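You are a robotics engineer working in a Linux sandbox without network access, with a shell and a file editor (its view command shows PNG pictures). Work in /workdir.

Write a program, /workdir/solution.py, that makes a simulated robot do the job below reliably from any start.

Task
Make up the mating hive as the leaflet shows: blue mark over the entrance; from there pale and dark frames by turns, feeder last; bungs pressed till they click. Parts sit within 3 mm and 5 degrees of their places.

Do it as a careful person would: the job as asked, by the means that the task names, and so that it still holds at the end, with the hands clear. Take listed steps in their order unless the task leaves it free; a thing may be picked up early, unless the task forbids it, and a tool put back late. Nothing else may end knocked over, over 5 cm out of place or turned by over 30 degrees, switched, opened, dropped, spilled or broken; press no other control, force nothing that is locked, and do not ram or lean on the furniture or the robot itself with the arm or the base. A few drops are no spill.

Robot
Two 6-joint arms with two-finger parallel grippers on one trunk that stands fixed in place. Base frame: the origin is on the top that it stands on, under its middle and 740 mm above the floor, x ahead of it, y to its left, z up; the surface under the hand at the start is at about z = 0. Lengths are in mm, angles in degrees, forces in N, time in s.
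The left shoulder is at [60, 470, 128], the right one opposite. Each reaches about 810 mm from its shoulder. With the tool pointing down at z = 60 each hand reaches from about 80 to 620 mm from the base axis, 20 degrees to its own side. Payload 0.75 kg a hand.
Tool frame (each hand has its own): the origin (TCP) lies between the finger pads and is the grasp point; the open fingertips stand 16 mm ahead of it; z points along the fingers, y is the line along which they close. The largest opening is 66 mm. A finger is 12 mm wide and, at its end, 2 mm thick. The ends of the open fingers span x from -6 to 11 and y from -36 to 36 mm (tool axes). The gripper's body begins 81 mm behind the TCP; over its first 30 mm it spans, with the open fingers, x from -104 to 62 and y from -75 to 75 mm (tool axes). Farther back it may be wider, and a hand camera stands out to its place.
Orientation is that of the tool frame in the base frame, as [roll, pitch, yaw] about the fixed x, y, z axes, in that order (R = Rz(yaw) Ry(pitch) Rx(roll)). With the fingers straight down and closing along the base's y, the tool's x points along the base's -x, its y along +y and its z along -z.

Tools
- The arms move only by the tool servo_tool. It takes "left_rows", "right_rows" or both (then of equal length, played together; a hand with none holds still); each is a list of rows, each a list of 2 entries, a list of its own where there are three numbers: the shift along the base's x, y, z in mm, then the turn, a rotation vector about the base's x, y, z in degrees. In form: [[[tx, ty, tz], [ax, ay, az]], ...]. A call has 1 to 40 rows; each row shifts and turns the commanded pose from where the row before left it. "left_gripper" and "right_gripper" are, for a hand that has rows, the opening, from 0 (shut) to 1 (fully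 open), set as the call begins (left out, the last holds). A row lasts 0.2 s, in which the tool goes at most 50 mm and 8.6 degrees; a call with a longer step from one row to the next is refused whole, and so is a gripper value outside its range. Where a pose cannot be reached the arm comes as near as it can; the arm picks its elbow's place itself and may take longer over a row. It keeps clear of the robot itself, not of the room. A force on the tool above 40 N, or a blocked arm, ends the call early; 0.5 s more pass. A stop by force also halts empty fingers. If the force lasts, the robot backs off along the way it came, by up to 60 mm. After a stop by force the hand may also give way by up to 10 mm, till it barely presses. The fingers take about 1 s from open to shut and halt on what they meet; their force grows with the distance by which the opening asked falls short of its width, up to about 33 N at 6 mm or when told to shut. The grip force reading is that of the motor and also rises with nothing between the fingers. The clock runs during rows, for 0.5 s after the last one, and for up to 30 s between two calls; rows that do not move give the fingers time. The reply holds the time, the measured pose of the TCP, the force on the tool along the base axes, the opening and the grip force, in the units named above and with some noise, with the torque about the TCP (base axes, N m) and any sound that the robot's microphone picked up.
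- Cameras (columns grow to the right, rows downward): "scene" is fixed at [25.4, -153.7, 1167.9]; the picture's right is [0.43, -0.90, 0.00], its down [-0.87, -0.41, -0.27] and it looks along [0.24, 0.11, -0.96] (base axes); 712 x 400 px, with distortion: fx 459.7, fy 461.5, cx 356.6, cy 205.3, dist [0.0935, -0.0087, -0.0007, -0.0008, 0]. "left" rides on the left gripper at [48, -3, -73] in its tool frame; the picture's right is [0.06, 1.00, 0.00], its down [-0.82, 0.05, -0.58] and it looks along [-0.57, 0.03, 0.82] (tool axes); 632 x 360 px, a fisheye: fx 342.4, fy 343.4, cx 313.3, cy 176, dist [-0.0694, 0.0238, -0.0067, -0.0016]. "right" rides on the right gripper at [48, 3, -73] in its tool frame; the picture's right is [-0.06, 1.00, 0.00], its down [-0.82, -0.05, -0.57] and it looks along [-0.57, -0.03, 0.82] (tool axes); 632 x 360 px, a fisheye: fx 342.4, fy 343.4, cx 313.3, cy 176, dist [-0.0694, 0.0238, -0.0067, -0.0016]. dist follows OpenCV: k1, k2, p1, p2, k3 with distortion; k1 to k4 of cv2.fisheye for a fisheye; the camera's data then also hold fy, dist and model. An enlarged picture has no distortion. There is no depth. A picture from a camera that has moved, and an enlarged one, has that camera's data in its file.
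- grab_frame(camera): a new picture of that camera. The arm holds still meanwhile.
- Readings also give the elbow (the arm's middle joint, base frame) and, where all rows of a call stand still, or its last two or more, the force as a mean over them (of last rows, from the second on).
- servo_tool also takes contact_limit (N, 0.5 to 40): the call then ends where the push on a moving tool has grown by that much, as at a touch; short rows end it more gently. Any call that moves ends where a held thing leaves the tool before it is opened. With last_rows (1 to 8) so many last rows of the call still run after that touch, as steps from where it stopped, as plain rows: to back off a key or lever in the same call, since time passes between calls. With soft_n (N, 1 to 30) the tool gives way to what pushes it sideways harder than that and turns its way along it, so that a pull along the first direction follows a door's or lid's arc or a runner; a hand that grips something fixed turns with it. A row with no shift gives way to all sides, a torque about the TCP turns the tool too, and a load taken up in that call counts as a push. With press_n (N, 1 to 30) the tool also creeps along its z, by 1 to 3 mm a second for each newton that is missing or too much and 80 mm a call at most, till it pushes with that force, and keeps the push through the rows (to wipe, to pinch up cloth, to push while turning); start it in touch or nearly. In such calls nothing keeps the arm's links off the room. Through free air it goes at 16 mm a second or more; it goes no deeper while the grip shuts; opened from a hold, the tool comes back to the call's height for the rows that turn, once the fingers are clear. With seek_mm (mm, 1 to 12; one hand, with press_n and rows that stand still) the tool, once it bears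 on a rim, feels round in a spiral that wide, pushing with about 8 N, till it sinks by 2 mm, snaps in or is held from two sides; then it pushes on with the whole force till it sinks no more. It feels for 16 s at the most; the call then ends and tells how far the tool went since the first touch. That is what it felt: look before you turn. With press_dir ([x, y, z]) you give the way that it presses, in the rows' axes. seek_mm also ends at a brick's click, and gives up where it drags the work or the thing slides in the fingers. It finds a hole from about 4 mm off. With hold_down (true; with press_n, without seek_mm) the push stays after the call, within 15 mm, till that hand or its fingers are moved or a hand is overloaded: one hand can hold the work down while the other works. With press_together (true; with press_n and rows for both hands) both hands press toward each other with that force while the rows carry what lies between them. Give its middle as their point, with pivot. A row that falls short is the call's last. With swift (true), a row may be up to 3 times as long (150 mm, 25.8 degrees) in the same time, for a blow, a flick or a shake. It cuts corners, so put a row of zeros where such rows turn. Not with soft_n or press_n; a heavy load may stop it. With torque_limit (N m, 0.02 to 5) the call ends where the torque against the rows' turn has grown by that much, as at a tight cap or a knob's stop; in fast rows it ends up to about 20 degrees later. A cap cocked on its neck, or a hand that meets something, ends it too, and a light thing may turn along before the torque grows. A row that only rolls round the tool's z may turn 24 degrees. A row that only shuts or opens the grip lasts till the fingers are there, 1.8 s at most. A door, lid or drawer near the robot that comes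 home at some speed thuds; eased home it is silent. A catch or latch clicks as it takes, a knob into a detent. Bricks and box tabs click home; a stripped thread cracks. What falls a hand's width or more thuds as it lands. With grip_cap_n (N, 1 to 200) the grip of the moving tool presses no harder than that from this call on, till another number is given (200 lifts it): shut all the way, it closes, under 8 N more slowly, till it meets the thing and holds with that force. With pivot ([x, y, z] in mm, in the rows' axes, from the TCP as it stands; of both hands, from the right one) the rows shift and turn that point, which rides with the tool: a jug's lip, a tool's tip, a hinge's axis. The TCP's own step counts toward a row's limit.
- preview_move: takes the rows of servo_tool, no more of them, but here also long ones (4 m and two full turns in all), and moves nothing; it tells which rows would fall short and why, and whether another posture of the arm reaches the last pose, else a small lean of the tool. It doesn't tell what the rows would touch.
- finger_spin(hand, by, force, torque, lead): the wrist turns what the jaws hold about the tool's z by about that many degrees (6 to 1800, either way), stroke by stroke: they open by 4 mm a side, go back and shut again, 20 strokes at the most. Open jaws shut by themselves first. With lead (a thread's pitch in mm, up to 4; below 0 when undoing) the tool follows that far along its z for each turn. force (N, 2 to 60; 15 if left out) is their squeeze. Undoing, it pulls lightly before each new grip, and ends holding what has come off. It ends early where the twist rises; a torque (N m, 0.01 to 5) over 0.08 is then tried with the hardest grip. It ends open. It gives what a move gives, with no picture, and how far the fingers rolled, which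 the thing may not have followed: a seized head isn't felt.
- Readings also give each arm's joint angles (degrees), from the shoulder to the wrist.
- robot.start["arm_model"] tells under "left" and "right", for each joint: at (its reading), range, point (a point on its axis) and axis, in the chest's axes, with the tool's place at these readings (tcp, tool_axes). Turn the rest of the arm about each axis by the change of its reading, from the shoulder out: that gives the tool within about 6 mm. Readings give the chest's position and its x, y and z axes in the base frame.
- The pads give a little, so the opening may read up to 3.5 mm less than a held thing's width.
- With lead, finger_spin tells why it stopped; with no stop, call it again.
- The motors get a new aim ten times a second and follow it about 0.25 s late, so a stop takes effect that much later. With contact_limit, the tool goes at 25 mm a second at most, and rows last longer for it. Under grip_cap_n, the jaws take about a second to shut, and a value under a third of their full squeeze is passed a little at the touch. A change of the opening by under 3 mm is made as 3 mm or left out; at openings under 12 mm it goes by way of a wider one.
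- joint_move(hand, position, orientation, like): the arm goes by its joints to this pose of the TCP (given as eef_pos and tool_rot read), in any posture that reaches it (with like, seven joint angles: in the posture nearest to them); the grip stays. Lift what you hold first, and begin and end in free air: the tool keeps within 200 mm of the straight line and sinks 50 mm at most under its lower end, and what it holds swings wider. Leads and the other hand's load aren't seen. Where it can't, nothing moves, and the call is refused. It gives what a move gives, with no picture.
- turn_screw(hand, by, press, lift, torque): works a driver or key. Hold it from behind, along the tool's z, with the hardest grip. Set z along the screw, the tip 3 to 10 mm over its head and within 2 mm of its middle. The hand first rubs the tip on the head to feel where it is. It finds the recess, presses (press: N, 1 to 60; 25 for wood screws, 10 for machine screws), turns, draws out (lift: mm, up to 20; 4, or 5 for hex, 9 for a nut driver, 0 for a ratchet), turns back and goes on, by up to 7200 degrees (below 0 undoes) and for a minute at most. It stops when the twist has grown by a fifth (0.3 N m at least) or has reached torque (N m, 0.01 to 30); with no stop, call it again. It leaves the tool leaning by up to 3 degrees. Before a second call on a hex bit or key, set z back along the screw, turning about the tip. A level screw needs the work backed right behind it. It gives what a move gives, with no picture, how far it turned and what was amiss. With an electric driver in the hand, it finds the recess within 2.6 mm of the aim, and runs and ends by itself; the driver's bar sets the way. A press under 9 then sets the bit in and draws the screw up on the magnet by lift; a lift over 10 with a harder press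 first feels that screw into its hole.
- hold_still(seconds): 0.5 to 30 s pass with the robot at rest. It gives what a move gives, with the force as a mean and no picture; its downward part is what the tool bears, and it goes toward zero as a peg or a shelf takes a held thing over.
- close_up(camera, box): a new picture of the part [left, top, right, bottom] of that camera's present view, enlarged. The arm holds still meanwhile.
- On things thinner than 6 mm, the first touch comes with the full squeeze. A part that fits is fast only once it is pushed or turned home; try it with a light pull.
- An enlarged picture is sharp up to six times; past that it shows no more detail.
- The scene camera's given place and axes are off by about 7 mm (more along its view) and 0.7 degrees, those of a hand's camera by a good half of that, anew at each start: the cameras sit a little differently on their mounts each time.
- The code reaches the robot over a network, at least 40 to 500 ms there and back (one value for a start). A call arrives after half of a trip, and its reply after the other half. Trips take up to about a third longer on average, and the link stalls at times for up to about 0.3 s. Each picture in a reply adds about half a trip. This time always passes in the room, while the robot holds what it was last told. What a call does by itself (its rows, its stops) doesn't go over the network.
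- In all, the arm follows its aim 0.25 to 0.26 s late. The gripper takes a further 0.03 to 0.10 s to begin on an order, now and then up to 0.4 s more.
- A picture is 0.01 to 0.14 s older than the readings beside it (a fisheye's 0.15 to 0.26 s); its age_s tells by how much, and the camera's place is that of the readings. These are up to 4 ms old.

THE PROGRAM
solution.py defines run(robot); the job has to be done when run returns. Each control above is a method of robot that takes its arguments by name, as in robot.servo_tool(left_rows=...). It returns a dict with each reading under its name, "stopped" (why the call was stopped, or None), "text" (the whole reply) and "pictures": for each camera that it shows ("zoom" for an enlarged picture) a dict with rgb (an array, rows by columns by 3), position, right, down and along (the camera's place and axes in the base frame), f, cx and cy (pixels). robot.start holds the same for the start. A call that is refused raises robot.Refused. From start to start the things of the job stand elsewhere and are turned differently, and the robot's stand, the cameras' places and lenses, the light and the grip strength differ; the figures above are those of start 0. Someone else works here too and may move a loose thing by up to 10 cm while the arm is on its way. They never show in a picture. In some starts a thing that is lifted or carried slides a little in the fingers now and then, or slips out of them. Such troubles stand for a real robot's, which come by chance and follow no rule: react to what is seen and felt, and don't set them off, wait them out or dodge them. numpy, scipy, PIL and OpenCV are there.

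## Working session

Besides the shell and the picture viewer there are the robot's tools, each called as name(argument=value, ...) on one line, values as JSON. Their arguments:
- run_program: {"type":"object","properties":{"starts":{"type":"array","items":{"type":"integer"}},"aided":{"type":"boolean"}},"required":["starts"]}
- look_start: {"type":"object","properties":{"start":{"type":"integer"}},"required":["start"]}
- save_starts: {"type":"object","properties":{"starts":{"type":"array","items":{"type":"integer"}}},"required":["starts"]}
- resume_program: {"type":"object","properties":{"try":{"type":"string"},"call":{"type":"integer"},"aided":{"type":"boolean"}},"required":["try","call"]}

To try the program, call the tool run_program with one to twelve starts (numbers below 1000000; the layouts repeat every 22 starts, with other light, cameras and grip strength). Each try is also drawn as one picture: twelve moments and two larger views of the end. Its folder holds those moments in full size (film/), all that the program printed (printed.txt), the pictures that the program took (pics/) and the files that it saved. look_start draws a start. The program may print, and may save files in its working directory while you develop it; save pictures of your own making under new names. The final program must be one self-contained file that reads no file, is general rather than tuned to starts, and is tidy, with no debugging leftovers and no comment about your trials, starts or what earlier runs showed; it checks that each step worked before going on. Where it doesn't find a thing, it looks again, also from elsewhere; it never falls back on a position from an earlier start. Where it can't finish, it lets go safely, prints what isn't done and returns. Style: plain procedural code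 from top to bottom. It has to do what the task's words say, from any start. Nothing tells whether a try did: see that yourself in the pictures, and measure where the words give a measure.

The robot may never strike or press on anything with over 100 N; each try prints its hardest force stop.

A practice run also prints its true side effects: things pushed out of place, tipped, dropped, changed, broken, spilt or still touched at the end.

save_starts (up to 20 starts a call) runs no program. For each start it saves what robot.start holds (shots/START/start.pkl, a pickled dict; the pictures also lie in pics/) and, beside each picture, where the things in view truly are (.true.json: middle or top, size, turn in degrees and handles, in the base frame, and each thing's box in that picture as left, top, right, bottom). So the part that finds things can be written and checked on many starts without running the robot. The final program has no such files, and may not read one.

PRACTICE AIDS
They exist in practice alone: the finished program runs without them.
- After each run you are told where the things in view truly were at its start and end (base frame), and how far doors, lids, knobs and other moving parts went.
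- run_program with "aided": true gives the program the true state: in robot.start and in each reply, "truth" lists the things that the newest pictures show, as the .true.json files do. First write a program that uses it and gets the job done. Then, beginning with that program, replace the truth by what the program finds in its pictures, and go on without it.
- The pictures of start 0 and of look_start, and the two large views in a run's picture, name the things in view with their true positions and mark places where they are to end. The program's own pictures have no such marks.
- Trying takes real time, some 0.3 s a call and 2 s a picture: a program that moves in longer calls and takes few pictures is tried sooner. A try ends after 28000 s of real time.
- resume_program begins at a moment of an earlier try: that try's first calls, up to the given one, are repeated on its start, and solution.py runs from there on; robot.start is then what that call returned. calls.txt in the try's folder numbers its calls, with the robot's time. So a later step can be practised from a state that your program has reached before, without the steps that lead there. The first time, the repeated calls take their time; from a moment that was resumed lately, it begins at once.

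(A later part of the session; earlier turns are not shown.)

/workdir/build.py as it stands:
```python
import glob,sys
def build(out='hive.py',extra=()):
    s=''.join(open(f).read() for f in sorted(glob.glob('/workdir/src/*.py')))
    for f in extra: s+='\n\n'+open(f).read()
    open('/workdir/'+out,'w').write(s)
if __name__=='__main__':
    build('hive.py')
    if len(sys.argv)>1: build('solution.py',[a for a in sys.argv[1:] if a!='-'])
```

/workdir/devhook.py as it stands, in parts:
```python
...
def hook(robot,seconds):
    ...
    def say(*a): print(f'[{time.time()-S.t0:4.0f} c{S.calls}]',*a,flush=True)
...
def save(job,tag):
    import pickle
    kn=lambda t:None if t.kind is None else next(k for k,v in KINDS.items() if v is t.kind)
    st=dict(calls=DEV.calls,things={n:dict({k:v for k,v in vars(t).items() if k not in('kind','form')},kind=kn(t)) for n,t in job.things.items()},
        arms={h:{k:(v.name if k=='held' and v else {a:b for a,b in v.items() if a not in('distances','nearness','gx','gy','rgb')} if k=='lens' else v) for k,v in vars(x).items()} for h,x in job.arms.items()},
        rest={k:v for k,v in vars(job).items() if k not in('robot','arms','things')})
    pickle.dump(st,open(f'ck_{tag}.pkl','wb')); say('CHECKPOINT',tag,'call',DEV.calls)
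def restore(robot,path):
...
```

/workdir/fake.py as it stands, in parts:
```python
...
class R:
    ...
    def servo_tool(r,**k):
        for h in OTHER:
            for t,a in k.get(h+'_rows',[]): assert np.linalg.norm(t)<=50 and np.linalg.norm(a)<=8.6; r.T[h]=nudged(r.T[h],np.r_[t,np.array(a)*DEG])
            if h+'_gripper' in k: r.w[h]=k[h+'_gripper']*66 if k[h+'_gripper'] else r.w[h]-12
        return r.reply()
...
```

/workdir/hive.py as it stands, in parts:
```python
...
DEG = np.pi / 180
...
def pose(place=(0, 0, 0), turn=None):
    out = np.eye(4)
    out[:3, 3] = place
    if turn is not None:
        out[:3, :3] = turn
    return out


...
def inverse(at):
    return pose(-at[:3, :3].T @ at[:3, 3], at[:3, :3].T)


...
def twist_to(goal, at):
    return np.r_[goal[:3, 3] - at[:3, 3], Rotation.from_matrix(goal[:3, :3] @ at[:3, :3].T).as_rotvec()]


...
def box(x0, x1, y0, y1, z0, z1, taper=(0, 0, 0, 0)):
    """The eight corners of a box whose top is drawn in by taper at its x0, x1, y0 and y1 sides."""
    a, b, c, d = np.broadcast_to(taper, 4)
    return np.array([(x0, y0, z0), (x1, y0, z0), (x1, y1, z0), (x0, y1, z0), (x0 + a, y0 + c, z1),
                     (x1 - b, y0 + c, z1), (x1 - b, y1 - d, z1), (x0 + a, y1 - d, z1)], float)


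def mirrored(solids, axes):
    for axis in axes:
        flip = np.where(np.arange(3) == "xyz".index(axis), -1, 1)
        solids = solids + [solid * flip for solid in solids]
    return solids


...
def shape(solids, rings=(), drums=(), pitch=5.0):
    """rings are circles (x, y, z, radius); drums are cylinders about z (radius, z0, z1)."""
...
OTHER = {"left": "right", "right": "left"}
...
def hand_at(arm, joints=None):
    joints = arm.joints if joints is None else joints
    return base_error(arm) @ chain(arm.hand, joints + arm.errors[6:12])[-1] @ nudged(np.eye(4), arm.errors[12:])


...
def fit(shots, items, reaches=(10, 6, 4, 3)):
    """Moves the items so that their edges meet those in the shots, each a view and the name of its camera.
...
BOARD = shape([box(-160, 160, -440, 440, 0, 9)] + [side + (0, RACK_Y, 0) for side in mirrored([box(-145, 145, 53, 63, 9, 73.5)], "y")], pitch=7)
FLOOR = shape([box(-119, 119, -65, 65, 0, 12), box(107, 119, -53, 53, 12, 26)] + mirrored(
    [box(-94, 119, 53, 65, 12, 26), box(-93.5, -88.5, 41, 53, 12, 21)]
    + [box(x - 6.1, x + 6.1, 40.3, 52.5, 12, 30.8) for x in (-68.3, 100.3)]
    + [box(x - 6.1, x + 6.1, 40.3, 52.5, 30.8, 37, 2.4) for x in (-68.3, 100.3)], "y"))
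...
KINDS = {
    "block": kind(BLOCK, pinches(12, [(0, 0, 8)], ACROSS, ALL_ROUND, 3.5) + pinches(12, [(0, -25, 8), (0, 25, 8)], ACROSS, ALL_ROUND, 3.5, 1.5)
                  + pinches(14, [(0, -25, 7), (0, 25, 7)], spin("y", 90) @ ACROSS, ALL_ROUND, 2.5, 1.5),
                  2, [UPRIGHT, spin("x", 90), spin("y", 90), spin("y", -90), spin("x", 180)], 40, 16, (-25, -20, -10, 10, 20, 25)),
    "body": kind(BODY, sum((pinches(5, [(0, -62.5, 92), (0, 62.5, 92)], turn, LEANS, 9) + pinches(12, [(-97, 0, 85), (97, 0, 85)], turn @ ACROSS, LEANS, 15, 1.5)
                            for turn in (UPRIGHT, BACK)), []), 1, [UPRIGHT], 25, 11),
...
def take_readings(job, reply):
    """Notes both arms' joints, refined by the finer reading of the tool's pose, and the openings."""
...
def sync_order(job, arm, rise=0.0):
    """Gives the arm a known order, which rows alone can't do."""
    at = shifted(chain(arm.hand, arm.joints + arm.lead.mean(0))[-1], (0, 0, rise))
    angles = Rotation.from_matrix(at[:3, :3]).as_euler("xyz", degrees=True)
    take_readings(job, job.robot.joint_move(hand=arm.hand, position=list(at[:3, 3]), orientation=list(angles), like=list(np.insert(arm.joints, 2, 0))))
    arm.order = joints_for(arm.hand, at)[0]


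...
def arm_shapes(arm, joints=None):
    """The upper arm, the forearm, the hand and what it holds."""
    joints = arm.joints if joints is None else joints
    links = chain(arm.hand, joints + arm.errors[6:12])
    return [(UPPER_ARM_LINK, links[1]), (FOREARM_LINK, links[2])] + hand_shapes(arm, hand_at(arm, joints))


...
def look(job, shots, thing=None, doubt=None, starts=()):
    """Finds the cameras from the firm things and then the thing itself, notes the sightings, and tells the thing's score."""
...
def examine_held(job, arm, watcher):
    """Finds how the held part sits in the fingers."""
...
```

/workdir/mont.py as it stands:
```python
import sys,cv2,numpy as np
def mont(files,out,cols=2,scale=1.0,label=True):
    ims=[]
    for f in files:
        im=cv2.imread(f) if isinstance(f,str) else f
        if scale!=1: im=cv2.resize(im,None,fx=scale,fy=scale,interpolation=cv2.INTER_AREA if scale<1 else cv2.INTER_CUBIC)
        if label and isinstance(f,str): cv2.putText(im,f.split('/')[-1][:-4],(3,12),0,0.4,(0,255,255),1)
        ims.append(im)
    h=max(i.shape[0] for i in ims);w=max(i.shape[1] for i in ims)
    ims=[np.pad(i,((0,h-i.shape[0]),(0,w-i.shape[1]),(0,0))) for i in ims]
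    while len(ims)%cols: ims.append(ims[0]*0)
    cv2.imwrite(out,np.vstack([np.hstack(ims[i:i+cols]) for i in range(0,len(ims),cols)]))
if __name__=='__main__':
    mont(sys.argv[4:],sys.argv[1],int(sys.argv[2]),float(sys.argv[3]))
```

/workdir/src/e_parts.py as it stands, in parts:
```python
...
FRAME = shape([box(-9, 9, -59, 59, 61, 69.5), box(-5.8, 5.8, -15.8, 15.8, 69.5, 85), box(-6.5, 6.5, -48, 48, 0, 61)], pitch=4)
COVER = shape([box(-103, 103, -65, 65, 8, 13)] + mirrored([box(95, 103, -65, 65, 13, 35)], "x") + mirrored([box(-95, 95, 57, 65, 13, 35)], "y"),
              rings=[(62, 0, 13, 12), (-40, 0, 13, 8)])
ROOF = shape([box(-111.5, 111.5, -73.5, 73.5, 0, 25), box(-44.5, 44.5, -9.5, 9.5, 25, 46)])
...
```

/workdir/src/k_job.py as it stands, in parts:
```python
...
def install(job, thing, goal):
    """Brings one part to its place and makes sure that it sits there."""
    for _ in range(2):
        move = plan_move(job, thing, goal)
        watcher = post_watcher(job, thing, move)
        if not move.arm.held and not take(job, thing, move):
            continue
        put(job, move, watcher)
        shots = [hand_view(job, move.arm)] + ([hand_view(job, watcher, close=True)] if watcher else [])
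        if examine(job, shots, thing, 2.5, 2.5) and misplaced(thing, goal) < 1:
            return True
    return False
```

run_program(starts=[0], aided=true)

```text
start 0: the program ran to its end; ended at 621 s after 357 calls; force stops 0; side effects: none; picture: runs/014_start0/film.png
truly, at the start (base frame, mm): entrance block middle [212.0, 174.0, 15.0], turned -18.0 degrees; hive body middle [405.0, 125.0, 59.0], turned -90.0 degrees; pale wax frame middle [417.0, -225.0, 56.0], turned -90.0 degrees; dark comb frame middle [249.0, -225.0, 56.0], turned -90.0 degrees; pale wax frame middle [291.0, -225.0, 56.0], turned -90.0 degrees; dark comb frame middle [333.0, -225.0, 56.0], turned -90.0 degrees; pale wax frame middle [501.0, -225.0, 56.0], turned -90.0 degrees; dark comb frame middle [459.0, -225.0, 56.0], turned -90.0 degrees; frame feeder middle [375.0, -225.0, 56.0], turned -90.0 degrees; hive inner cover middle [408.0, 344.0, 27.0], turned -111.0 degrees; hive roof middle [398.0, -426.0, 32.0], turned 111.0 degrees; feed bung middle [131.0, 269.0, 11.0], turned 16.0 degrees; queen cell bung middle [143.0, 369.0, 11.0], turned 163.0 degrees; hive floor middle [374.0, -50.0, 28.0], turned -90.0 degrees; hive work board middle [375.0, -50.0, 40.0], turned -90.0 degrees; hive leaflet middle [671.0, 31.0, 133.0], turned -92.0 degrees
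truly, at the end (base frame, mm): entrance block middle [294.0, -50.0, 28.0], turned 90.0 degrees; hive body middle [391.0, -50.0, 86.0], turned -90.0 degrees; pale wax frame middle [365.0, -49.0, 91.0], turned 89.0 degrees; dark comb frame middle [339.0, -50.0, 91.0], turned 89.0 degrees; dark comb frame middle [443.0, -51.0, 91.0], turned -90.0 degrees; frame feeder middle [471.0, -51.0, 91.0], turned -90.0 degrees; hive inner cover middle [391.0, -50.0, 147.0], turned -90.0 degrees; hive roof middle [398.0, -426.0, 32.0], turned 111.0 degrees; feed bung middle [131.0, 269.0, 11.0], turned 16.0 degrees; queen cell bung middle [143.0, 369.0, 11.0], turned 163.0 degrees; hive floor middle [375.0, -50.0, 28.0], turned -90.0 degrees; hive work board middle [375.0, -50.0, 40.0], turned -90.0 degrees; hive leaflet middle [671.0, 31.0, 133.0], turned -92.0 degrees
8
[ 587 c289]   look42 r:359/0.62 d[-0.  -0.3 -0.6]0.0 l:751/0.62 d[ 0.  -0.2  0. ]0.0 | pale frame 2 219/0.70 at[362.2 -49.4  47.1] d[-1.2  0.4 -1. ][-0.2  0.9 -0.4]
[ 587 c289] RESULT pale frame 2 True [-1.4  0.6 -0.7]
[ 587 c289] CHECKPOINT pale_frame_2 call 289
[ 587 c289] PLAN pale frame 3 right  w 31.6 tip [ 2. -0. 75.] lean 25@-0 camtop goal [415.6 -50.1  48. ]
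[ 593 c293]   look43 r:474/0.70 d[-0.7  0.7  0.2]0.1 | pale frame 3 132/0.71 at[ 501.4 -224.6   12.8] d[0.4 0.4 0.3][ 0.5 -0.9  0.1]
[ 595 c295]    settle 0 [-0.6 -0.4 -1.3] 0.2
[ 608 c301]    settle 5 [0.9 0.6 1.2] 0.3
[ 626 c308]   look44 r:477/0.64 d[ 0.  -0.9  0. ]0.1 l:858/0.63 d[-0.2 -0.1  0. ]0.0 | pale frame 3 255/0.58 at[410.7 -52.4 144.6] d[-1.7 -2.4  1.4][-0.8  1.1 -0.3]
[ 629 c309]    settle 1 [ 0.1 -1.  -1.5] 0.3
[ 634 c312]   look45 r:333/0.61 d[ 0.1  0.1 -0.4]0.1 l:760/0.62 d[0.  0.1 0. ]0.0 | pale frame 3 215/0.56 at[415.8 -49.5  81.7] d[ 0.6  0.5 -0.5][-0.1 -0.1  0.1]
[ 637 c313]    settle 1 [-0.3  0.1 -0.8] 0.1
[ 646 c318]    lower [-0.4  0.7 -0.3] [-0.1 -0.3  0.3] F [-0.2, 1.1, 8.1] w 31.0
[ 655 c323]   look46 r:474/0.64 d[-0.1 -0.  -0.1]0.0 l:770/0.62 d[-0.  -0.1  0. ]0.0 | pale frame 3 273/0.68 at[417.4 -50.8  47.5] d[ 1.7 -1.3 -0.2][ 0.4 -1.4 -0.3]
[ 655 c323] RESULT pale frame 3 True [ 1.8 -0.8 -0.4]
[ 655 c323] CHECKPOINT pale_frame_3 call 323
[ 655 c323] PLAN cover left  w 8 tip [-99.  -3.  18.] lean 20@-90 camtop goal [389.3 -50.  127.9]
[ 664 c326]   look47 l:187/0.85 d[ 1.3  0.4 -0. ]0.1 | cover 170/0.85 at[405.6 344.5   7.2] d[-2.4  0.5  1.7][ 0.6 -0.1  0.1]
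[ 666 c328]    settle 0 [-0.4  0.4  0.1] 0.5
[ 668 c329]    settle 0 [-0.3 -0.7 -0.7] 0.3
[ 670 c330]    width 7.4 of 8
[ 689 c336]   look48 l:79/0.81 d[-1.2 -0.8  0.5]0.1 r:551/0.72 d[ 0.3 -1.5 -0.8]0.3 | cover 408/0.72 at[388.4 -51.6 132.9] d[-1.7 -2.  -1.3][-2.4  0.5 -0.2]
[ 698 c341]    settle 5 [-0.5  0.5 -0.4] 0.1
[ 705 c343]    lower [ 0.1 -1.   3. ] [-0.8 -0.3  0. ] F [2.2, -2.5, 14.1] w 7.3
[ 711 c346]   look49 l:82/0.79 d[ 0.2 -0.4 -0.3]0.1 r:555/0.70 d[0.  0.1 0.4]0.1 | cover 402/0.72 at[391.  -48.3 138.5] d[ 0.1 -0.3 -1.1][ 0.7  0.2 -0.1]
[ 717 c350]    settle 4 [ 0.2 -0.2  1.5] 0.2
[ 722 c352]    lower [ 0.6 -0.7  2.5] [-0.8 -0.6 -0. ] F [2.8, -2.1, 13.3] w 7.3
[ 731 c357]   look50 l:231/0.73 d[-0.2 -0.3 -0.2]0.0 r:560/0.75 d[-0.1 -0.2 -0.3]0.1 | cover 533/0.75 at[389.8 -50.8 129.7] d[-0.4  0.3 -1.7][0.9 0.6 0. ]
[ 731 c357] RESULT cover True [ 0.4 -0.9  1.8]
[ 731 c357] CHECKPOINT cover call 357
```

```bash
cd /workdir; grep -E "RESULT|MISHAP|lower|settle [45]|OFF|SOUND|CHECK" runs/014_start0/printed.txt | cut -c1-150; ls runs/014_start0/*.pkl | grep ck_; python3 mont.py v/a.png 2 1 runs/014_start0/ov046_left.jpg runs/014_start0/ov048_right.jpg runs/014_start0/ov050_left.jpg runs/014_start0/ov050_right.jpg
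```

```text
[  69 c28] CHECKPOINT cal call 28
[ 112 c47]    lower [0.1 0.2 0.1] [ 0.1 -0.1  0.2] F [1.8, -2.0, 10.0] w 10.8
[ 118 c52] RESULT block True [0.3 0.3 0. ]
[ 118 c52] CHECKPOINT block call 52
[ 158 c70]    lower [-0.1 -0.4 -0.1] [-0.1  0.1 -0.1] F [3.7, -8.2, 2.5] w 4.6
[ 164 c75] RESULT body True [ 0.1 -0.4  0.2]
[ 164 c75] CHECKPOINT body call 75
[ 188 c86]    settle 5 [1.1 1.1 1.4] 0.5
[ 228 c103]    lower [ 3.   0.6 24.2] [ 1.3 -1.3 -0.3] F [-0.8, 1.5, 14.3] w 31.0
[ 249 c112]    lower [1.7 0.3 2.9] [-0.4 -1.1  0.7] F [-1.5, 3.4, 10.2] w 31.0
[ 266 c121]    lower [ 0.7 -0.1  1.9] [-0.2 -0.6  0.6] F [-2.4, -2.3, 5.2] w 31.0
[ 272 c126] RESULT feeder True [ 0.9 -0.5 -0.4]
[ 272 c126] CHECKPOINT feeder call 126
[ 328 c153]    settle 5 [-0.2  0.9  0.3] 0.3
[ 336 c158]    lower [-0.   0.5 -0. ] [ 0.3  0.  -0.2] F [-0.7, 2.1, 5.0] w 31.0
[ 343 c163] RESULT dark frame 1 True [-0.4  1.9 -1. ]
[ 343 c163] CHECKPOINT dark_frame_1 call 163
[ 399 c189]    lower [-0.1  0.4  0.1] [ 0.3 -0.3  0.2] F [0.2, 1.8, 4.5] w 31.0
[ 406 c194] RESULT dark frame 2 True [-0.   0.1 -0.2]
[ 406 c194] CHECKPOINT dark_frame_2 call 194
[ 426 c206]    settle 5 [0.7 0.1 1. ] 0.4
[ 463 c223]    lower [ 0.7 -0.3  0.7] [ 0.3 -0.5  0.4] F [-2.4, -1.6, 2.3] w 31.0
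[ 471 c228] RESULT dark frame 3 True [ 1.2  0.7 -0. ]
[ 471 c228] CHECKPOINT dark_frame_3 call 228
[ 518 c254]    lower [-0.  -0.3 -0.1] [ 0.2 -0.2  0.1] F [0.2, 2.1, 5.5] w 31.0
[ 525 c259] RESULT pale frame 1 True [-2.1 -0.4 -0.6]
[ 525 c259] CHECKPOINT pale_frame_1 call 259
[ 579 c284]    lower [-0.2 -0.   0.3] [ 0.1  0.  -0. ] F [-1.3, 0.8, 10.6] w 30.8
[ 587 c289] RESULT pale frame 2 True [-1.4  0.6 -0.7]
[ 587 c289] CHECKPOINT pale_frame_2 call 289
[ 608 c301]    settle 5 [0.9 0.6 1.2] 0.3
[ 646 c318]    lower [-0.4  0.7 -0.3] [-0.1 -0.3  0.3] F [-0.2, 1.1, 8.1] w 31.0
[ 655 c323] RESULT pale frame 3 True [ 1.8 -0.8 -0.4]
[ 655 c323] CHECKPOINT pale_frame_3 call 323
[ 698 c341]    settle 5 [-0.5  0.5 -0.4] 0.1
[ 705 c343]    lower [ 0.1 -1.   3. ] [-0.8 -0.3  0. ] F [2.2, -2.5, 14.1] w 7.3
[ 717 c350]    settle 4 [ 0.2 -0.2  1.5] 0.2
[ 722 c352]    lower [ 0.6 -0.7  2.5] [-0.8 -0.6 -0. ] F [2.8, -2.1, 13.3] w 7.3
[ 731 c357] RESULT cover True [ 0.4 -0.9  1.8]
[ 731 c357] CHECKPOINT cover call 357
runs/014_start0/ck_block.pkl
runs/014_start0/ck_body.pkl
runs/014_start0/ck_cal.pkl
runs/014_start0/ck_cover.pkl
runs/014_start0/ck_dark_frame_1.pkl
runs/014_start0/ck_dark_frame_2.pkl
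runs/014_start0/ck_dark_frame_3.pkl
runs/014_start0/ck_feeder.pkl
runs/014_start0/ck_pale_frame_1.pkl
runs/014_start0/ck_pale_frame_2.pkl
runs/014_start0/ck_pale_frame_3.pkl
```

View /workdir/v/a.png

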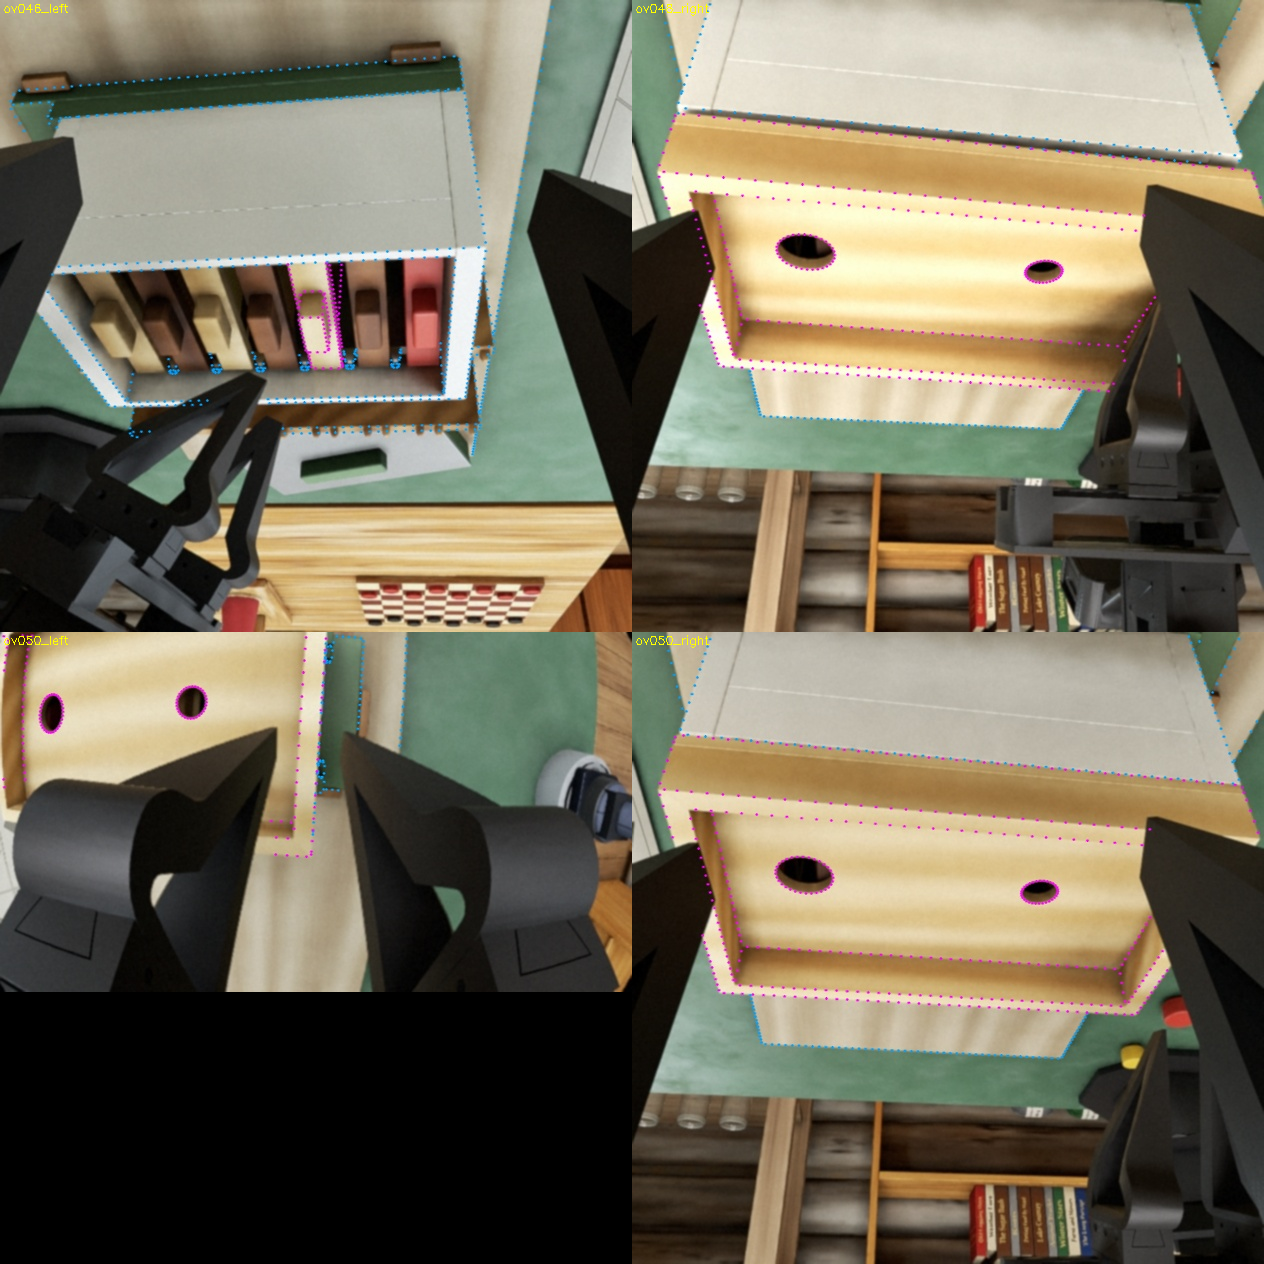

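```bash
cd /workdir; sed -n '/c75\] PLAN/,/c126\] RESULT/p' runs/014_start0/printed.txt | cut -c1-190; python3 mont.py v/a.png 3 0.7 runs/014_start0/ov019_left.jpg runs/014_start0/ov020_left.jpg runs/014_start0/ov021_left.jpg runs/014_start0/ov019_right.jpg runs/014_start0/ov020_right.jpg runs/014_start0/ov021_right.jpg
```

```text
[ 164 c75] PLAN feeder right  w 31.6 tip [ 2. -0. 76.] lean 35@-0 camtop goal [467.6 -50.2  48.2]
[ 173 c78]   look17 r:334/0.61 d[0.8 0.9 0.9]0.1 | feeder 153/0.63 at[ 373.  -224.3   12.5] d[-2.   0.7 -0. ][0.5 1.3 0.1]
[ 175 c80]    settle 0 [ 0.7 -0.4  0.7] 0.4
[ 188 c86]    settle 5 [1.1 1.1 1.4] 0.5
[ 190 c87]    width 31.0 of 31.6
[ 205 c92]   look18 r:417/0.63 d[-1.3 -0.1 -0.2]0.2 l:646/0.50 d[-1.4  3.  -1.3]0.4 | feeder 230/0.47 at[465.  -50.6 142.2] d[-0.7 -2.2  1.6][-2.3 -0.2 -0.9]
[ 211 c95]    settle 3 [-0.8 -1.8 -0.9] 0.4
[ 217 c98]   look19 r:312/0.75 d[0.3 0.1 0.2]0.2 l:566/0.54 d[-0.1 -0.1  0.1]0.1 | feeder 189/0.57 at[468.9 -50.1  79.9] d[ 0.9  0.4 -1.9][0.7 0.3 0.3]
[ 220 c100]    settle 2 [-0.1 -0.  -0.6] 0.4
[ 228 c103]    lower [ 3.   0.6 24.2] [ 1.3 -1.3 -0.3] F [-0.8, 1.5, 14.3] w 31.0
[ 233 c106]   look20 r:324/0.70 d[-0.3  0.1 -1.1]0.2 l:556/0.55 d[-0.6 -0.2  0. ]0.1 | feeder 188/0.55 at[463.6 -50.3  80.5] d[-3.1 -0.2  2.5][-0.7  1.3 -0.1]
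[ 235 c107]    settle 1 [-0.   0.2 -0.1] 0.3
[ 249 c112]    lower [1.7 0.3 2.9] [-0.4 -1.1  0.7] F [-1.5, 3.4, 10.2] w 31.0
[ 254 c115]   look21 r:289/0.72 d[-0.1 -0.1  0.2]0.0 l:540/0.55 d[-0.1 -0.   0. ]0.0 | feeder 187/0.55 at[466.  -50.8  79.5] d[-2.   0.2 -1.1][ 0.3  1.6 -0.1]
[ 256 c116]    settle 1 [0.4 0.3 0.8] 0.3
[ 266 c121]    lower [ 0.7 -0.1  1.9] [-0.2 -0.6  0.6] F [-2.4, -2.3, 5.2] w 31.0
[ 272 c126]   look22 r:549/0.58 d[ 0.4  0.1 -0.4]0.1 l:605/0.57 d[ 0.1 -0.2 -0. ]0.0 | feeder 296/0.54 at[468.5 -50.7  47.8] d[-0.7 -0.2 -2.4][0.3 1.6 0.2]
[ 272 c126] RESULT feeder True [ 0.9 -0.5 -0.4]
```

View /workdir/v/a.png

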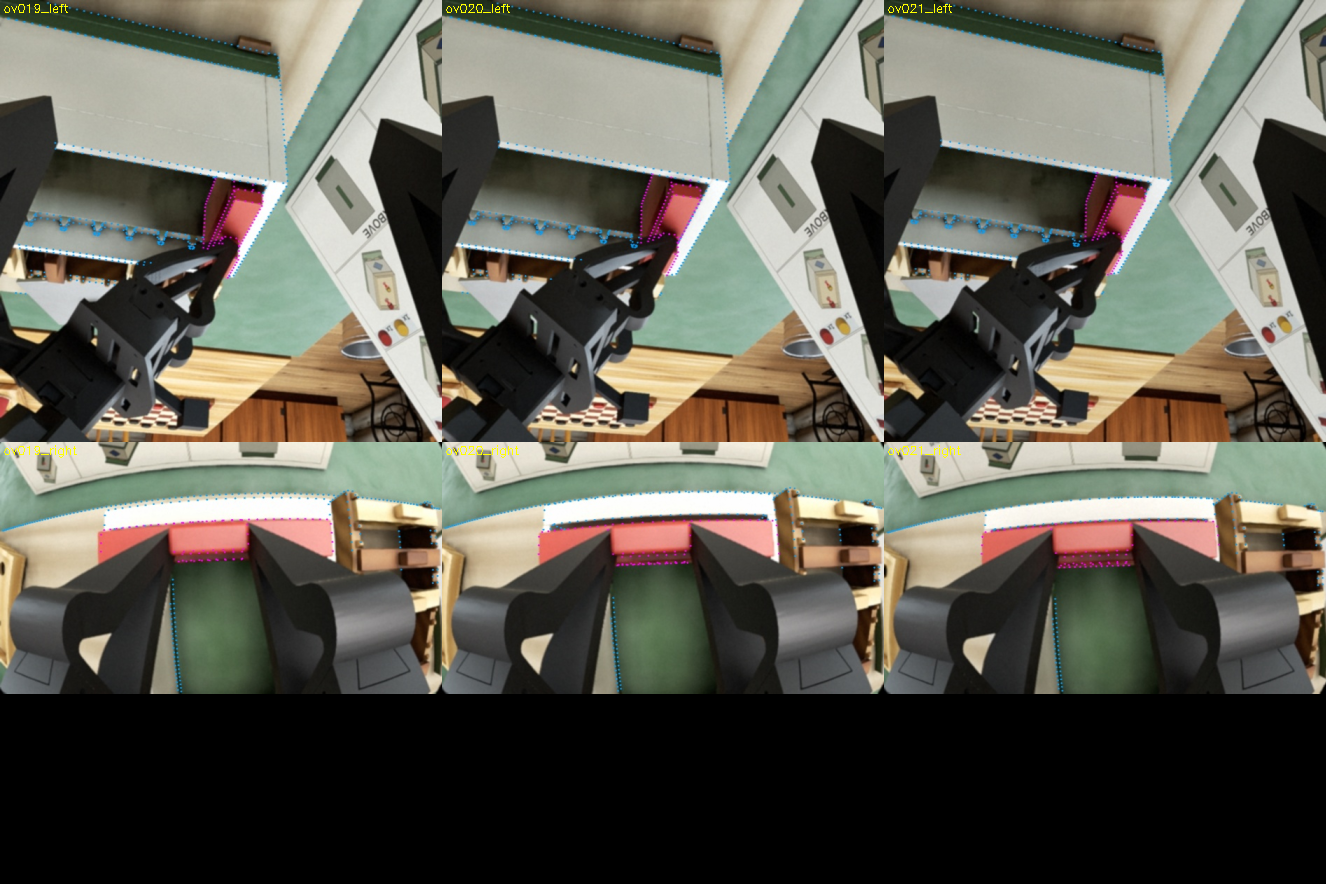

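```bash
cd /workdir; cat > refit.py <<'EOF'
# parametric refit of a shape on saved looks (practice only)
import pickle,dev
from hive import *
def kindname(n): return 'frame' if 'frame' in n or n=='feeder' else n
def load(run,k):
    st=pickle.load(open(f'/workdir/runs/{run}/look{k:03d}.pkl','rb')); job=SimpleNamespace(things={},arms={},robot=None)
    for n,(at,firm) in st['things'].items():
        kd=KINDS.get(kindname(n)); job.things[n]=SimpleNamespace(name=n,kind=kd,form=kd.form if kd else {'board':BOARD,'floor':FLOOR}[n],at=at,home=at,firm=firm)
    for h,x in st['arms'].items(): job.arms[h]=SimpleNamespace(**dict(x,held=job.things[x['held']] if x['held'] else None))
    shots=[]
    for v,h in st['shots']:
        v=dict(v,rgb=v['rgb'].astype(np.float32)); v['gx']=cv2.Scharr(v['rgb'],cv2.CV_32F,1,0,scale=1/32); v['gy']=cv2.Scharr(v['rgb'],cv2.CV_32F,0,1,scale=1/32); v['screens']=[]
        if h in job.arms:
            arm=job.arms[h]; back=inverse(hand_at(arm)@arm.mount)
            v['screens']=[(f,back@at) for f,at in arm_shapes(arm)[2:3]+arm_shapes(job.arms[OTHER[h]])[:4]]
        shots.append((v,h))
    return job,shots,job.things.get(st['thing']),st['a']
def refit(cases,name,make,P,free,steps=(1,.5,.25)):
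    data=[]
    for run,k in cases:
        job,shots,thing,a=load(run,k); job.things[name].form=make(P); items=look(job,shots,thing,*a)
        for t in items.values(): t['guess']=t['at']
        data.append((shots,items))
    def value(P):
        f=make(P); tot=0
        for shots,items in data:
            it={k:dict(t) for k,t in items.items()}; it[name]['form']=f; fit(shots,it,(3,2,2)); tot+=sum(t['score']*items[k]['count'] for k,t in it.items() if t['seen'])
        return tot
    best=value(P); print('start',round(best,1))
    for s in steps:
        for key in free:
            for d in (s,-s):
                moved=False
                for _ in range(4):
                    Q=dict(P); Q[key]+=d; v=value(Q)
                    if v<=best+0.3: break
                    P,best,moved=Q,v,True
                if moved: break
        print(s,round(best,1),P,flush=True)
    return P
EOF
cat > t17.py <<'EOF'
from refit import *
def make(P):
    g=SimpleNamespace(**P)
    return shape([box(-g.L,g.L,-g.W,g.W,g.b,g.f)]+mirrored([box(g.l,g.L,-g.W,g.W,g.f,35)],"x")+mirrored([box(-g.l,g.l,g.w,g.W,g.f,35)],"y"),rings=[(g.x1,0,g.f,g.r1),(g.x2,0,g.f,g.r2)])
P=dict(L=103,W=65,b=8,f=13,l=95,w=57,x1=62,r1=12,x2=-40,r2=8)
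refit([('014_start0',k) for k in (47,48,49,50)],'cover',make,P,list(P),(1,.5))
EOF
timeout 550 python3 t17.py
```

```text
start 1660.4
1 1698.8 {'L': 103, 'W': 65, 'b': 7, 'f': 13, 'l': 95, 'w': 57, 'x1': 62, 'r1': 12, 'x2': -40, 'r2': 8}
0.5 1707.0 {'L': 103.5, 'W': 65, 'b': 7, 'f': 13, 'l': 95, 'w': 57, 'x1': 62, 'r1': 11.5, 'x2': -40, 'r2': 8}
```

```bash
cd /workdir; sed -i 's/COVER = shape(\[box(-103, 103, -65, 65, 8, 13)\]/COVER = shape([box(-103, 103, -65, 65, 7, 13)]/; s/rings=\[(62, 0, 13, 12), (-40, 0, 13, 8)\]/rings=[(62, 0, 13, 11.7), (-40, 0, 13, 7.8)]/' src/e_parts.py
cat > x4.py <<'EOF'
def run(robot):
    S=hook(robot,600)
    job=restore(robot,'/workdir/runs/014_start0/ck_cover.pkl'); T=job.things; T['cover'].firm=True
    G=globals(); old=G['lower']
    def lower2(job,arm,goal,height):
        left=old(job,arm,goal,height)
        w=job.arms[OTHER[arm.hand]]; examine_held(job,arm,w)
        r=take_readings(job,robot.servo_tool(**{arm.hand+'_rows':[[[0,0,0],[0,0,0]]]*15},press_n=25,press_dir=[0,0,-1]))
        say('PRESS',r['text'],{k:v for k,v in r.items() if k not in('text','truth','pictures') and not k.startswith(('left','right','chest'))})
        e=twist_to(hand_at(arm),goal); say('   pressed',e[:3].round(1),(e[3:]/DEG).round(1))
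        examine_held(job,arm,w)
        sync_order(job,arm); e=twist_to(hand_at(arm),goal); say('   synced',e[:3].round(1),(e[3:]/DEG).round(1),S.last[arm.hand+'_force'])
        return 0
    G['lower']=lower2
    for name,on,off in (('small bung','cover',(-40,0,5)),('big bung','cover',(62,0,5))):
        goal=T[on].at@pose(off)
        try: say('RESULT',name,install(job,T[name],goal),twist_to(T[name].at,goal)[:3].round(1))
        except Mishap as e: say('MISHAP',e); return
        save(job,name.replace(' ','_'))
EOF
sed -i 's/for _ in range(2):\n        move/XX/' src/k_job.py; python3 - <<'EOF'
import re
s=open('/workdir/src/k_job.py').read(); s=s.replace("for _ in range(2):","for _ in range(1):"); open('/workdir/src/k_job.py','w').write(s)
EOF
python3 build.py devhook.py x4.py
```

```text
(no output)
```

resume_program(try="014_start0", call=357, aided=true)

```text
start 0: the program ran to its end; ended at 750 s after 150 calls; force stops 0; side effects: none; picture: runs/015_start0/film.png
truly, at the start (base frame, mm): entrance block middle [212.0, 174.0, 15.0], turned -18.0 degrees; hive body middle [405.0, 125.0, 59.0], turned -90.0 degrees; pale wax frame middle [417.0, -225.0, 56.0], turned -90.0 degrees; dark comb frame middle [249.0, -225.0, 56.0], turned -90.0 degrees; pale wax frame middle [291.0, -225.0, 56.0], turned -90.0 degrees; dark comb frame middle [333.0, -225.0, 56.0], turned -90.0 degrees; pale wax frame middle [501.0, -225.0, 56.0], turned -90.0 degrees; dark comb frame middle [459.0, -225.0, 56.0], turned -90.0 degrees; frame feeder middle [375.0, -225.0, 56.0], turned -90.0 degrees; hive inner cover middle [408.0, 344.0, 27.0], turned -111.0 degrees; hive roof middle [398.0, -426.0, 32.0], turned 111.0 degrees; feed bung middle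 [131.0, 269.0, 11.0], turned 16.0 degrees; queen cell bung middle [143.0, 369.0, 11.0], turned 163.0 degrees; hive floor middle [374.0, -50.0, 28.0], turned -90.0 degrees; hive work board middle [375.0, -50.0, 40.0], turned -90.0 degrees; hive leaflet middle [671.0, 31.0, 133.0], turned -92.0 degrees
truly, at the end (base frame, mm): entrance block middle [295.0, -52.0, 28.0], turned 90.0 degrees; hive body middle [392.0, -52.0, 86.0], turned -90.0 degrees; hive inner cover middle [393.0, -53.0, 147.0], turned -90.0 degrees; hive roof middle [398.0, -427.0, 32.0], turned 111.0 degrees; feed bung middle [455.0, -53.0, 150.0], turned -89.0 degrees; queen cell bung middle [353.0, -53.0, 147.0], turned -60.0 degrees; hive floor middle [376.0, -52.0, 28.0], turned -90.0 degrees; hive work board middle [376.0, -51.0, 40.0], turned -90.0 degrees; hive leaflet middle [671.0, 31.0, 133.0], turned -92.0 degrees
-1.8] [-4.9 -3.  -0. ] [2.7, -3.9, 4.7]
[  90 c414]   look5 l:188/0.75 d[-0.3  0.2 -0.2]0.1 r:465/0.71 d[-0.2  0.1 -0.2]0.1 | small bung 105/0.57 at[349.8 -50.9 135.2] d[-0.2  0.9  0.2][ 1.  -0.2  0. ]
[  90 c414] RESULT small bung True [ 0.  -0.2  0.7]
[  90 c414] CHECKPOINT small_bung call 414
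[  98 c472] PLAN big bung left  w 32 tip [ 1. -2. 14.] lean 40@-60 camtop goal [451.7 -50.9 134.9]
[ 113 c478]   look6 l:88/0.70 d[2.3 1.4 0.5]0.5 | big bung 56/0.72 at[130.9 267.2  -3.6] d[-0.1 -1.8 -3.6][-1.2  1.2 -0. ]
[ 115 c480]    settle 0 [-0.1 -0.5  0. ] 0.4
[ 117 c481]    settle 0 [ 0.3  0.7 -0.2] 0.4
[ 118 c482]    width 30.4 of 32
[ 149 c489]   look7 l:238/0.72 d[-0.4  1.  -0.4]0.1 r:409/0.70 d[-0.1 -0.   0.3]0.1 | big bung 95/0.44 at[451.1 -50.1 146.9] d[-0.2  0.7  1.6][-2.  -0.9 -0.1]
[ 168 c494]    settle 5 [ 1.8 -0.4 -0.5] 0.3
[ 177 c496]    lower [ 0.4 -0.2  4.6] [-0.7 -0.4  0.2] F [-2.5, 3.0, 13.3] w 30.4
[ 181 c498]   look8 l:207/0.75 d[-0.3  0.4 -0.4]0.1 r:386/0.70 d[-0.5  0.2  0.3]0.1 | big bung 78/0.55 at[452.  -51.1 139.2] d[-0.3  0.3 -0.4][-0.8 -0.5  0. ]
[ 196 c499] PRESS t: 743.4
left_eef_pos: [452.8, -43.7, 152.9]
left_tool_rot: [-178.7, -40.3, -62.0]
left_force: [-8.1, 9.9, 27.0]
left_mean force: [-7.05, 9.49, 23.03]
left_torque: [0.14, 0.2, -0.09]
left_gripper_width: 30.2
left_gripper_force: 33.0
left_joint angles: [50.7, 34.9, 0.0, 61.8, 8.7, 43.6, 165.0]
left_elbow: [199.1, 298.9, 339.9]
right_eef_pos: [482.7, -205.1, 258.8]
right_tool_rot: [-179.2, 18.4, -75.4]
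right_force: [-1.1, 0.1, -0.1]
right_mean force: [-0.86, -0.34, 0.01]
right_torque: [0.0, 0.0, 0.01]
right_gripper_width: 65.9
right_gripper_force: 0.0
right_joint angles: [25.0, 27.9, 0.0, 46.1, 18.2, 101.2, -75.2]
right_elbow: [235.1, -388.1, 364.9]
left joints allow a turn about the tool's z of: [340.0, -10.0]
chest position: [-0.0, -0.1, 127.9]
chest axes: [[1.0, 0.0, 0.0004], [0.0, 1.0, -0.0001], [-0.0004, 0.0001, 1.0]] {'stopped': None, 't': 743.4}
[ 196 c499]    pressed [ 1.1 -1.7  3. ] [-3.4 -2.3  0.2]
[ 199 c501]   look9 l:189/0.70 d[-1.   1.6 -0.7]0.1 r:394/0.64 d[-1.2  1.7  0.7]0.2 | big bung 82/0.51 at[452.2 -51.  138.4] d[-1.6  3.  -0.1][2.1 0.8 0. ]
[ 206 c502]    synced [0.2 0.4 2.2] [-3.4 -2.2  0.4] [-4.1, 6.8, 2.7]
[ 218 c507]   look10 l:310/0.68 d[ 0.7 -1.4  0.6]0.0 r:474/0.68 d[ 0.8 -1.3 -1.3]0.4 | big bung 115/0.65 at[452. -51. 138.] d[-0.3 -0.6 -0.3][ 0.2  1.5 -0. ]
[ 218 c507] RESULT big bung False [ 0.3 -0.1  3.2]
[ 218 c507] CHECKPOINT big_bung call 507
```

```bash
cd /workdir; sed -n '1,/c414\] CHECK/p' runs/015_start0/printed.txt | grep -vE "^(right_|chest|left_(elbow|joint|torque))" | cut -c1-190; python3 mont.py v/a.png 3 0.7 runs/015_start0/ov002_right.jpg runs/015_start0/ov004_right.jpg runs/015_start0/ov010_right.jpg runs/015_start0/ov002_left.jpg runs/015_start0/ov006_left.jpg runs/015_start0/ov007_left.jpg
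```

```text
[   4 c384] PLAN small bung left  w 24 tip [-1. -1. 13.] lean 30@-90 camtop goal [349.7 -50.8 134.5]
[  12 c388]   look1 l:93/0.78 d[ 2.1 -0.9 -0.5]0.2 | small bung 46/0.80 at[142.  368.5  -1.7] d[-1.  -0.5 -1.7][-0.8 -0.7 -0. ]
[  14 c391]    settle 1 [0.4 0.3 0.9] 0.5
[  16 c392]    settle 0 [0.  0.2 0.6] 0.3
[  17 c393]    width 22.3 of 24
[  40 c400]   look2 l:124/0.73 d[-0.1 -0.9  0.2]0.1 r:439/0.64 d[-0.3 -0.  -0.4]0.1 | small bung 95/0.52 at[350.8 -53.1 143.3] d[ 0.9 -2.6 -2.4][-8.8 -3.2  0.2]
[  48 c401]    settle 1 [-0.3 -0.4  2. ] 0.3
[  55 c403]    lower [-0.2 -0.5  2.3] [-0.8 -0.5 -0.1] F [6.9, -9.5, 6.9] w 22.3
[  58 c405]   look3 l:110/0.76 d[ 0.7 -0.2 -0.2]0.2 r:386/0.57 d[ 0.6 -0.5  0.3]0.2 | small bung 64/0.56 at[350.1 -51.4 137.9] d[0.2 0.4 1.1][ 2.   1.2 -0.1]
[  71 c406]    SOUND heard snap
[  71 c406] PRESS t: 667.6
left_eef_pos: [353.2, -40.9, 157.4]
left_tool_rot: [179.2, -25.0, -91.7]
left_force: [-0.8, 4.1, 28.2]
left_mean force: [1.94, 0.31, 20.19]
left_gripper_width: 22.3
left_gripper_force: 33.0
left joints allow a turn about the tool's z of: [310.0, -30.0]
heard: snap {'stopped': None, 't': 667.6, 'heard': 'snap'}
[  71 c406]    pressed [-0.2 -0.7 -1.6] [-4.8 -3.  -0.1]
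[  74 c408]   look4 l:110/0.76 d[-0.2  0.7 -0.1]0.0 r:384/0.66 d[-0.2  1.   0.5]0.1 | small bung 64/0.58 at[349.7 -51.3 135.1] d[-0.8  1.9  0.4][2.  1.6 0.1]
[  80 c409]    synced [-0.2 -0.4 -1.8] [-4.9 -3.  -0. ] [2.7, -3.9, 4.7]
[  90 c414]   look5 l:188/0.75 d[-0.3  0.2 -0.2]0.1 r:465/0.71 d[-0.2  0.1 -0.2]0.1 | small bung 105/0.57 at[349.8 -50.9 135.2] d[-0.2  0.9  0.2][ 1.  -0.2  0. ]
[  90 c414] RESULT small bung True [ 0.  -0.2  0.7]
[  90 c414] CHECKPOINT small_bung call 414
```

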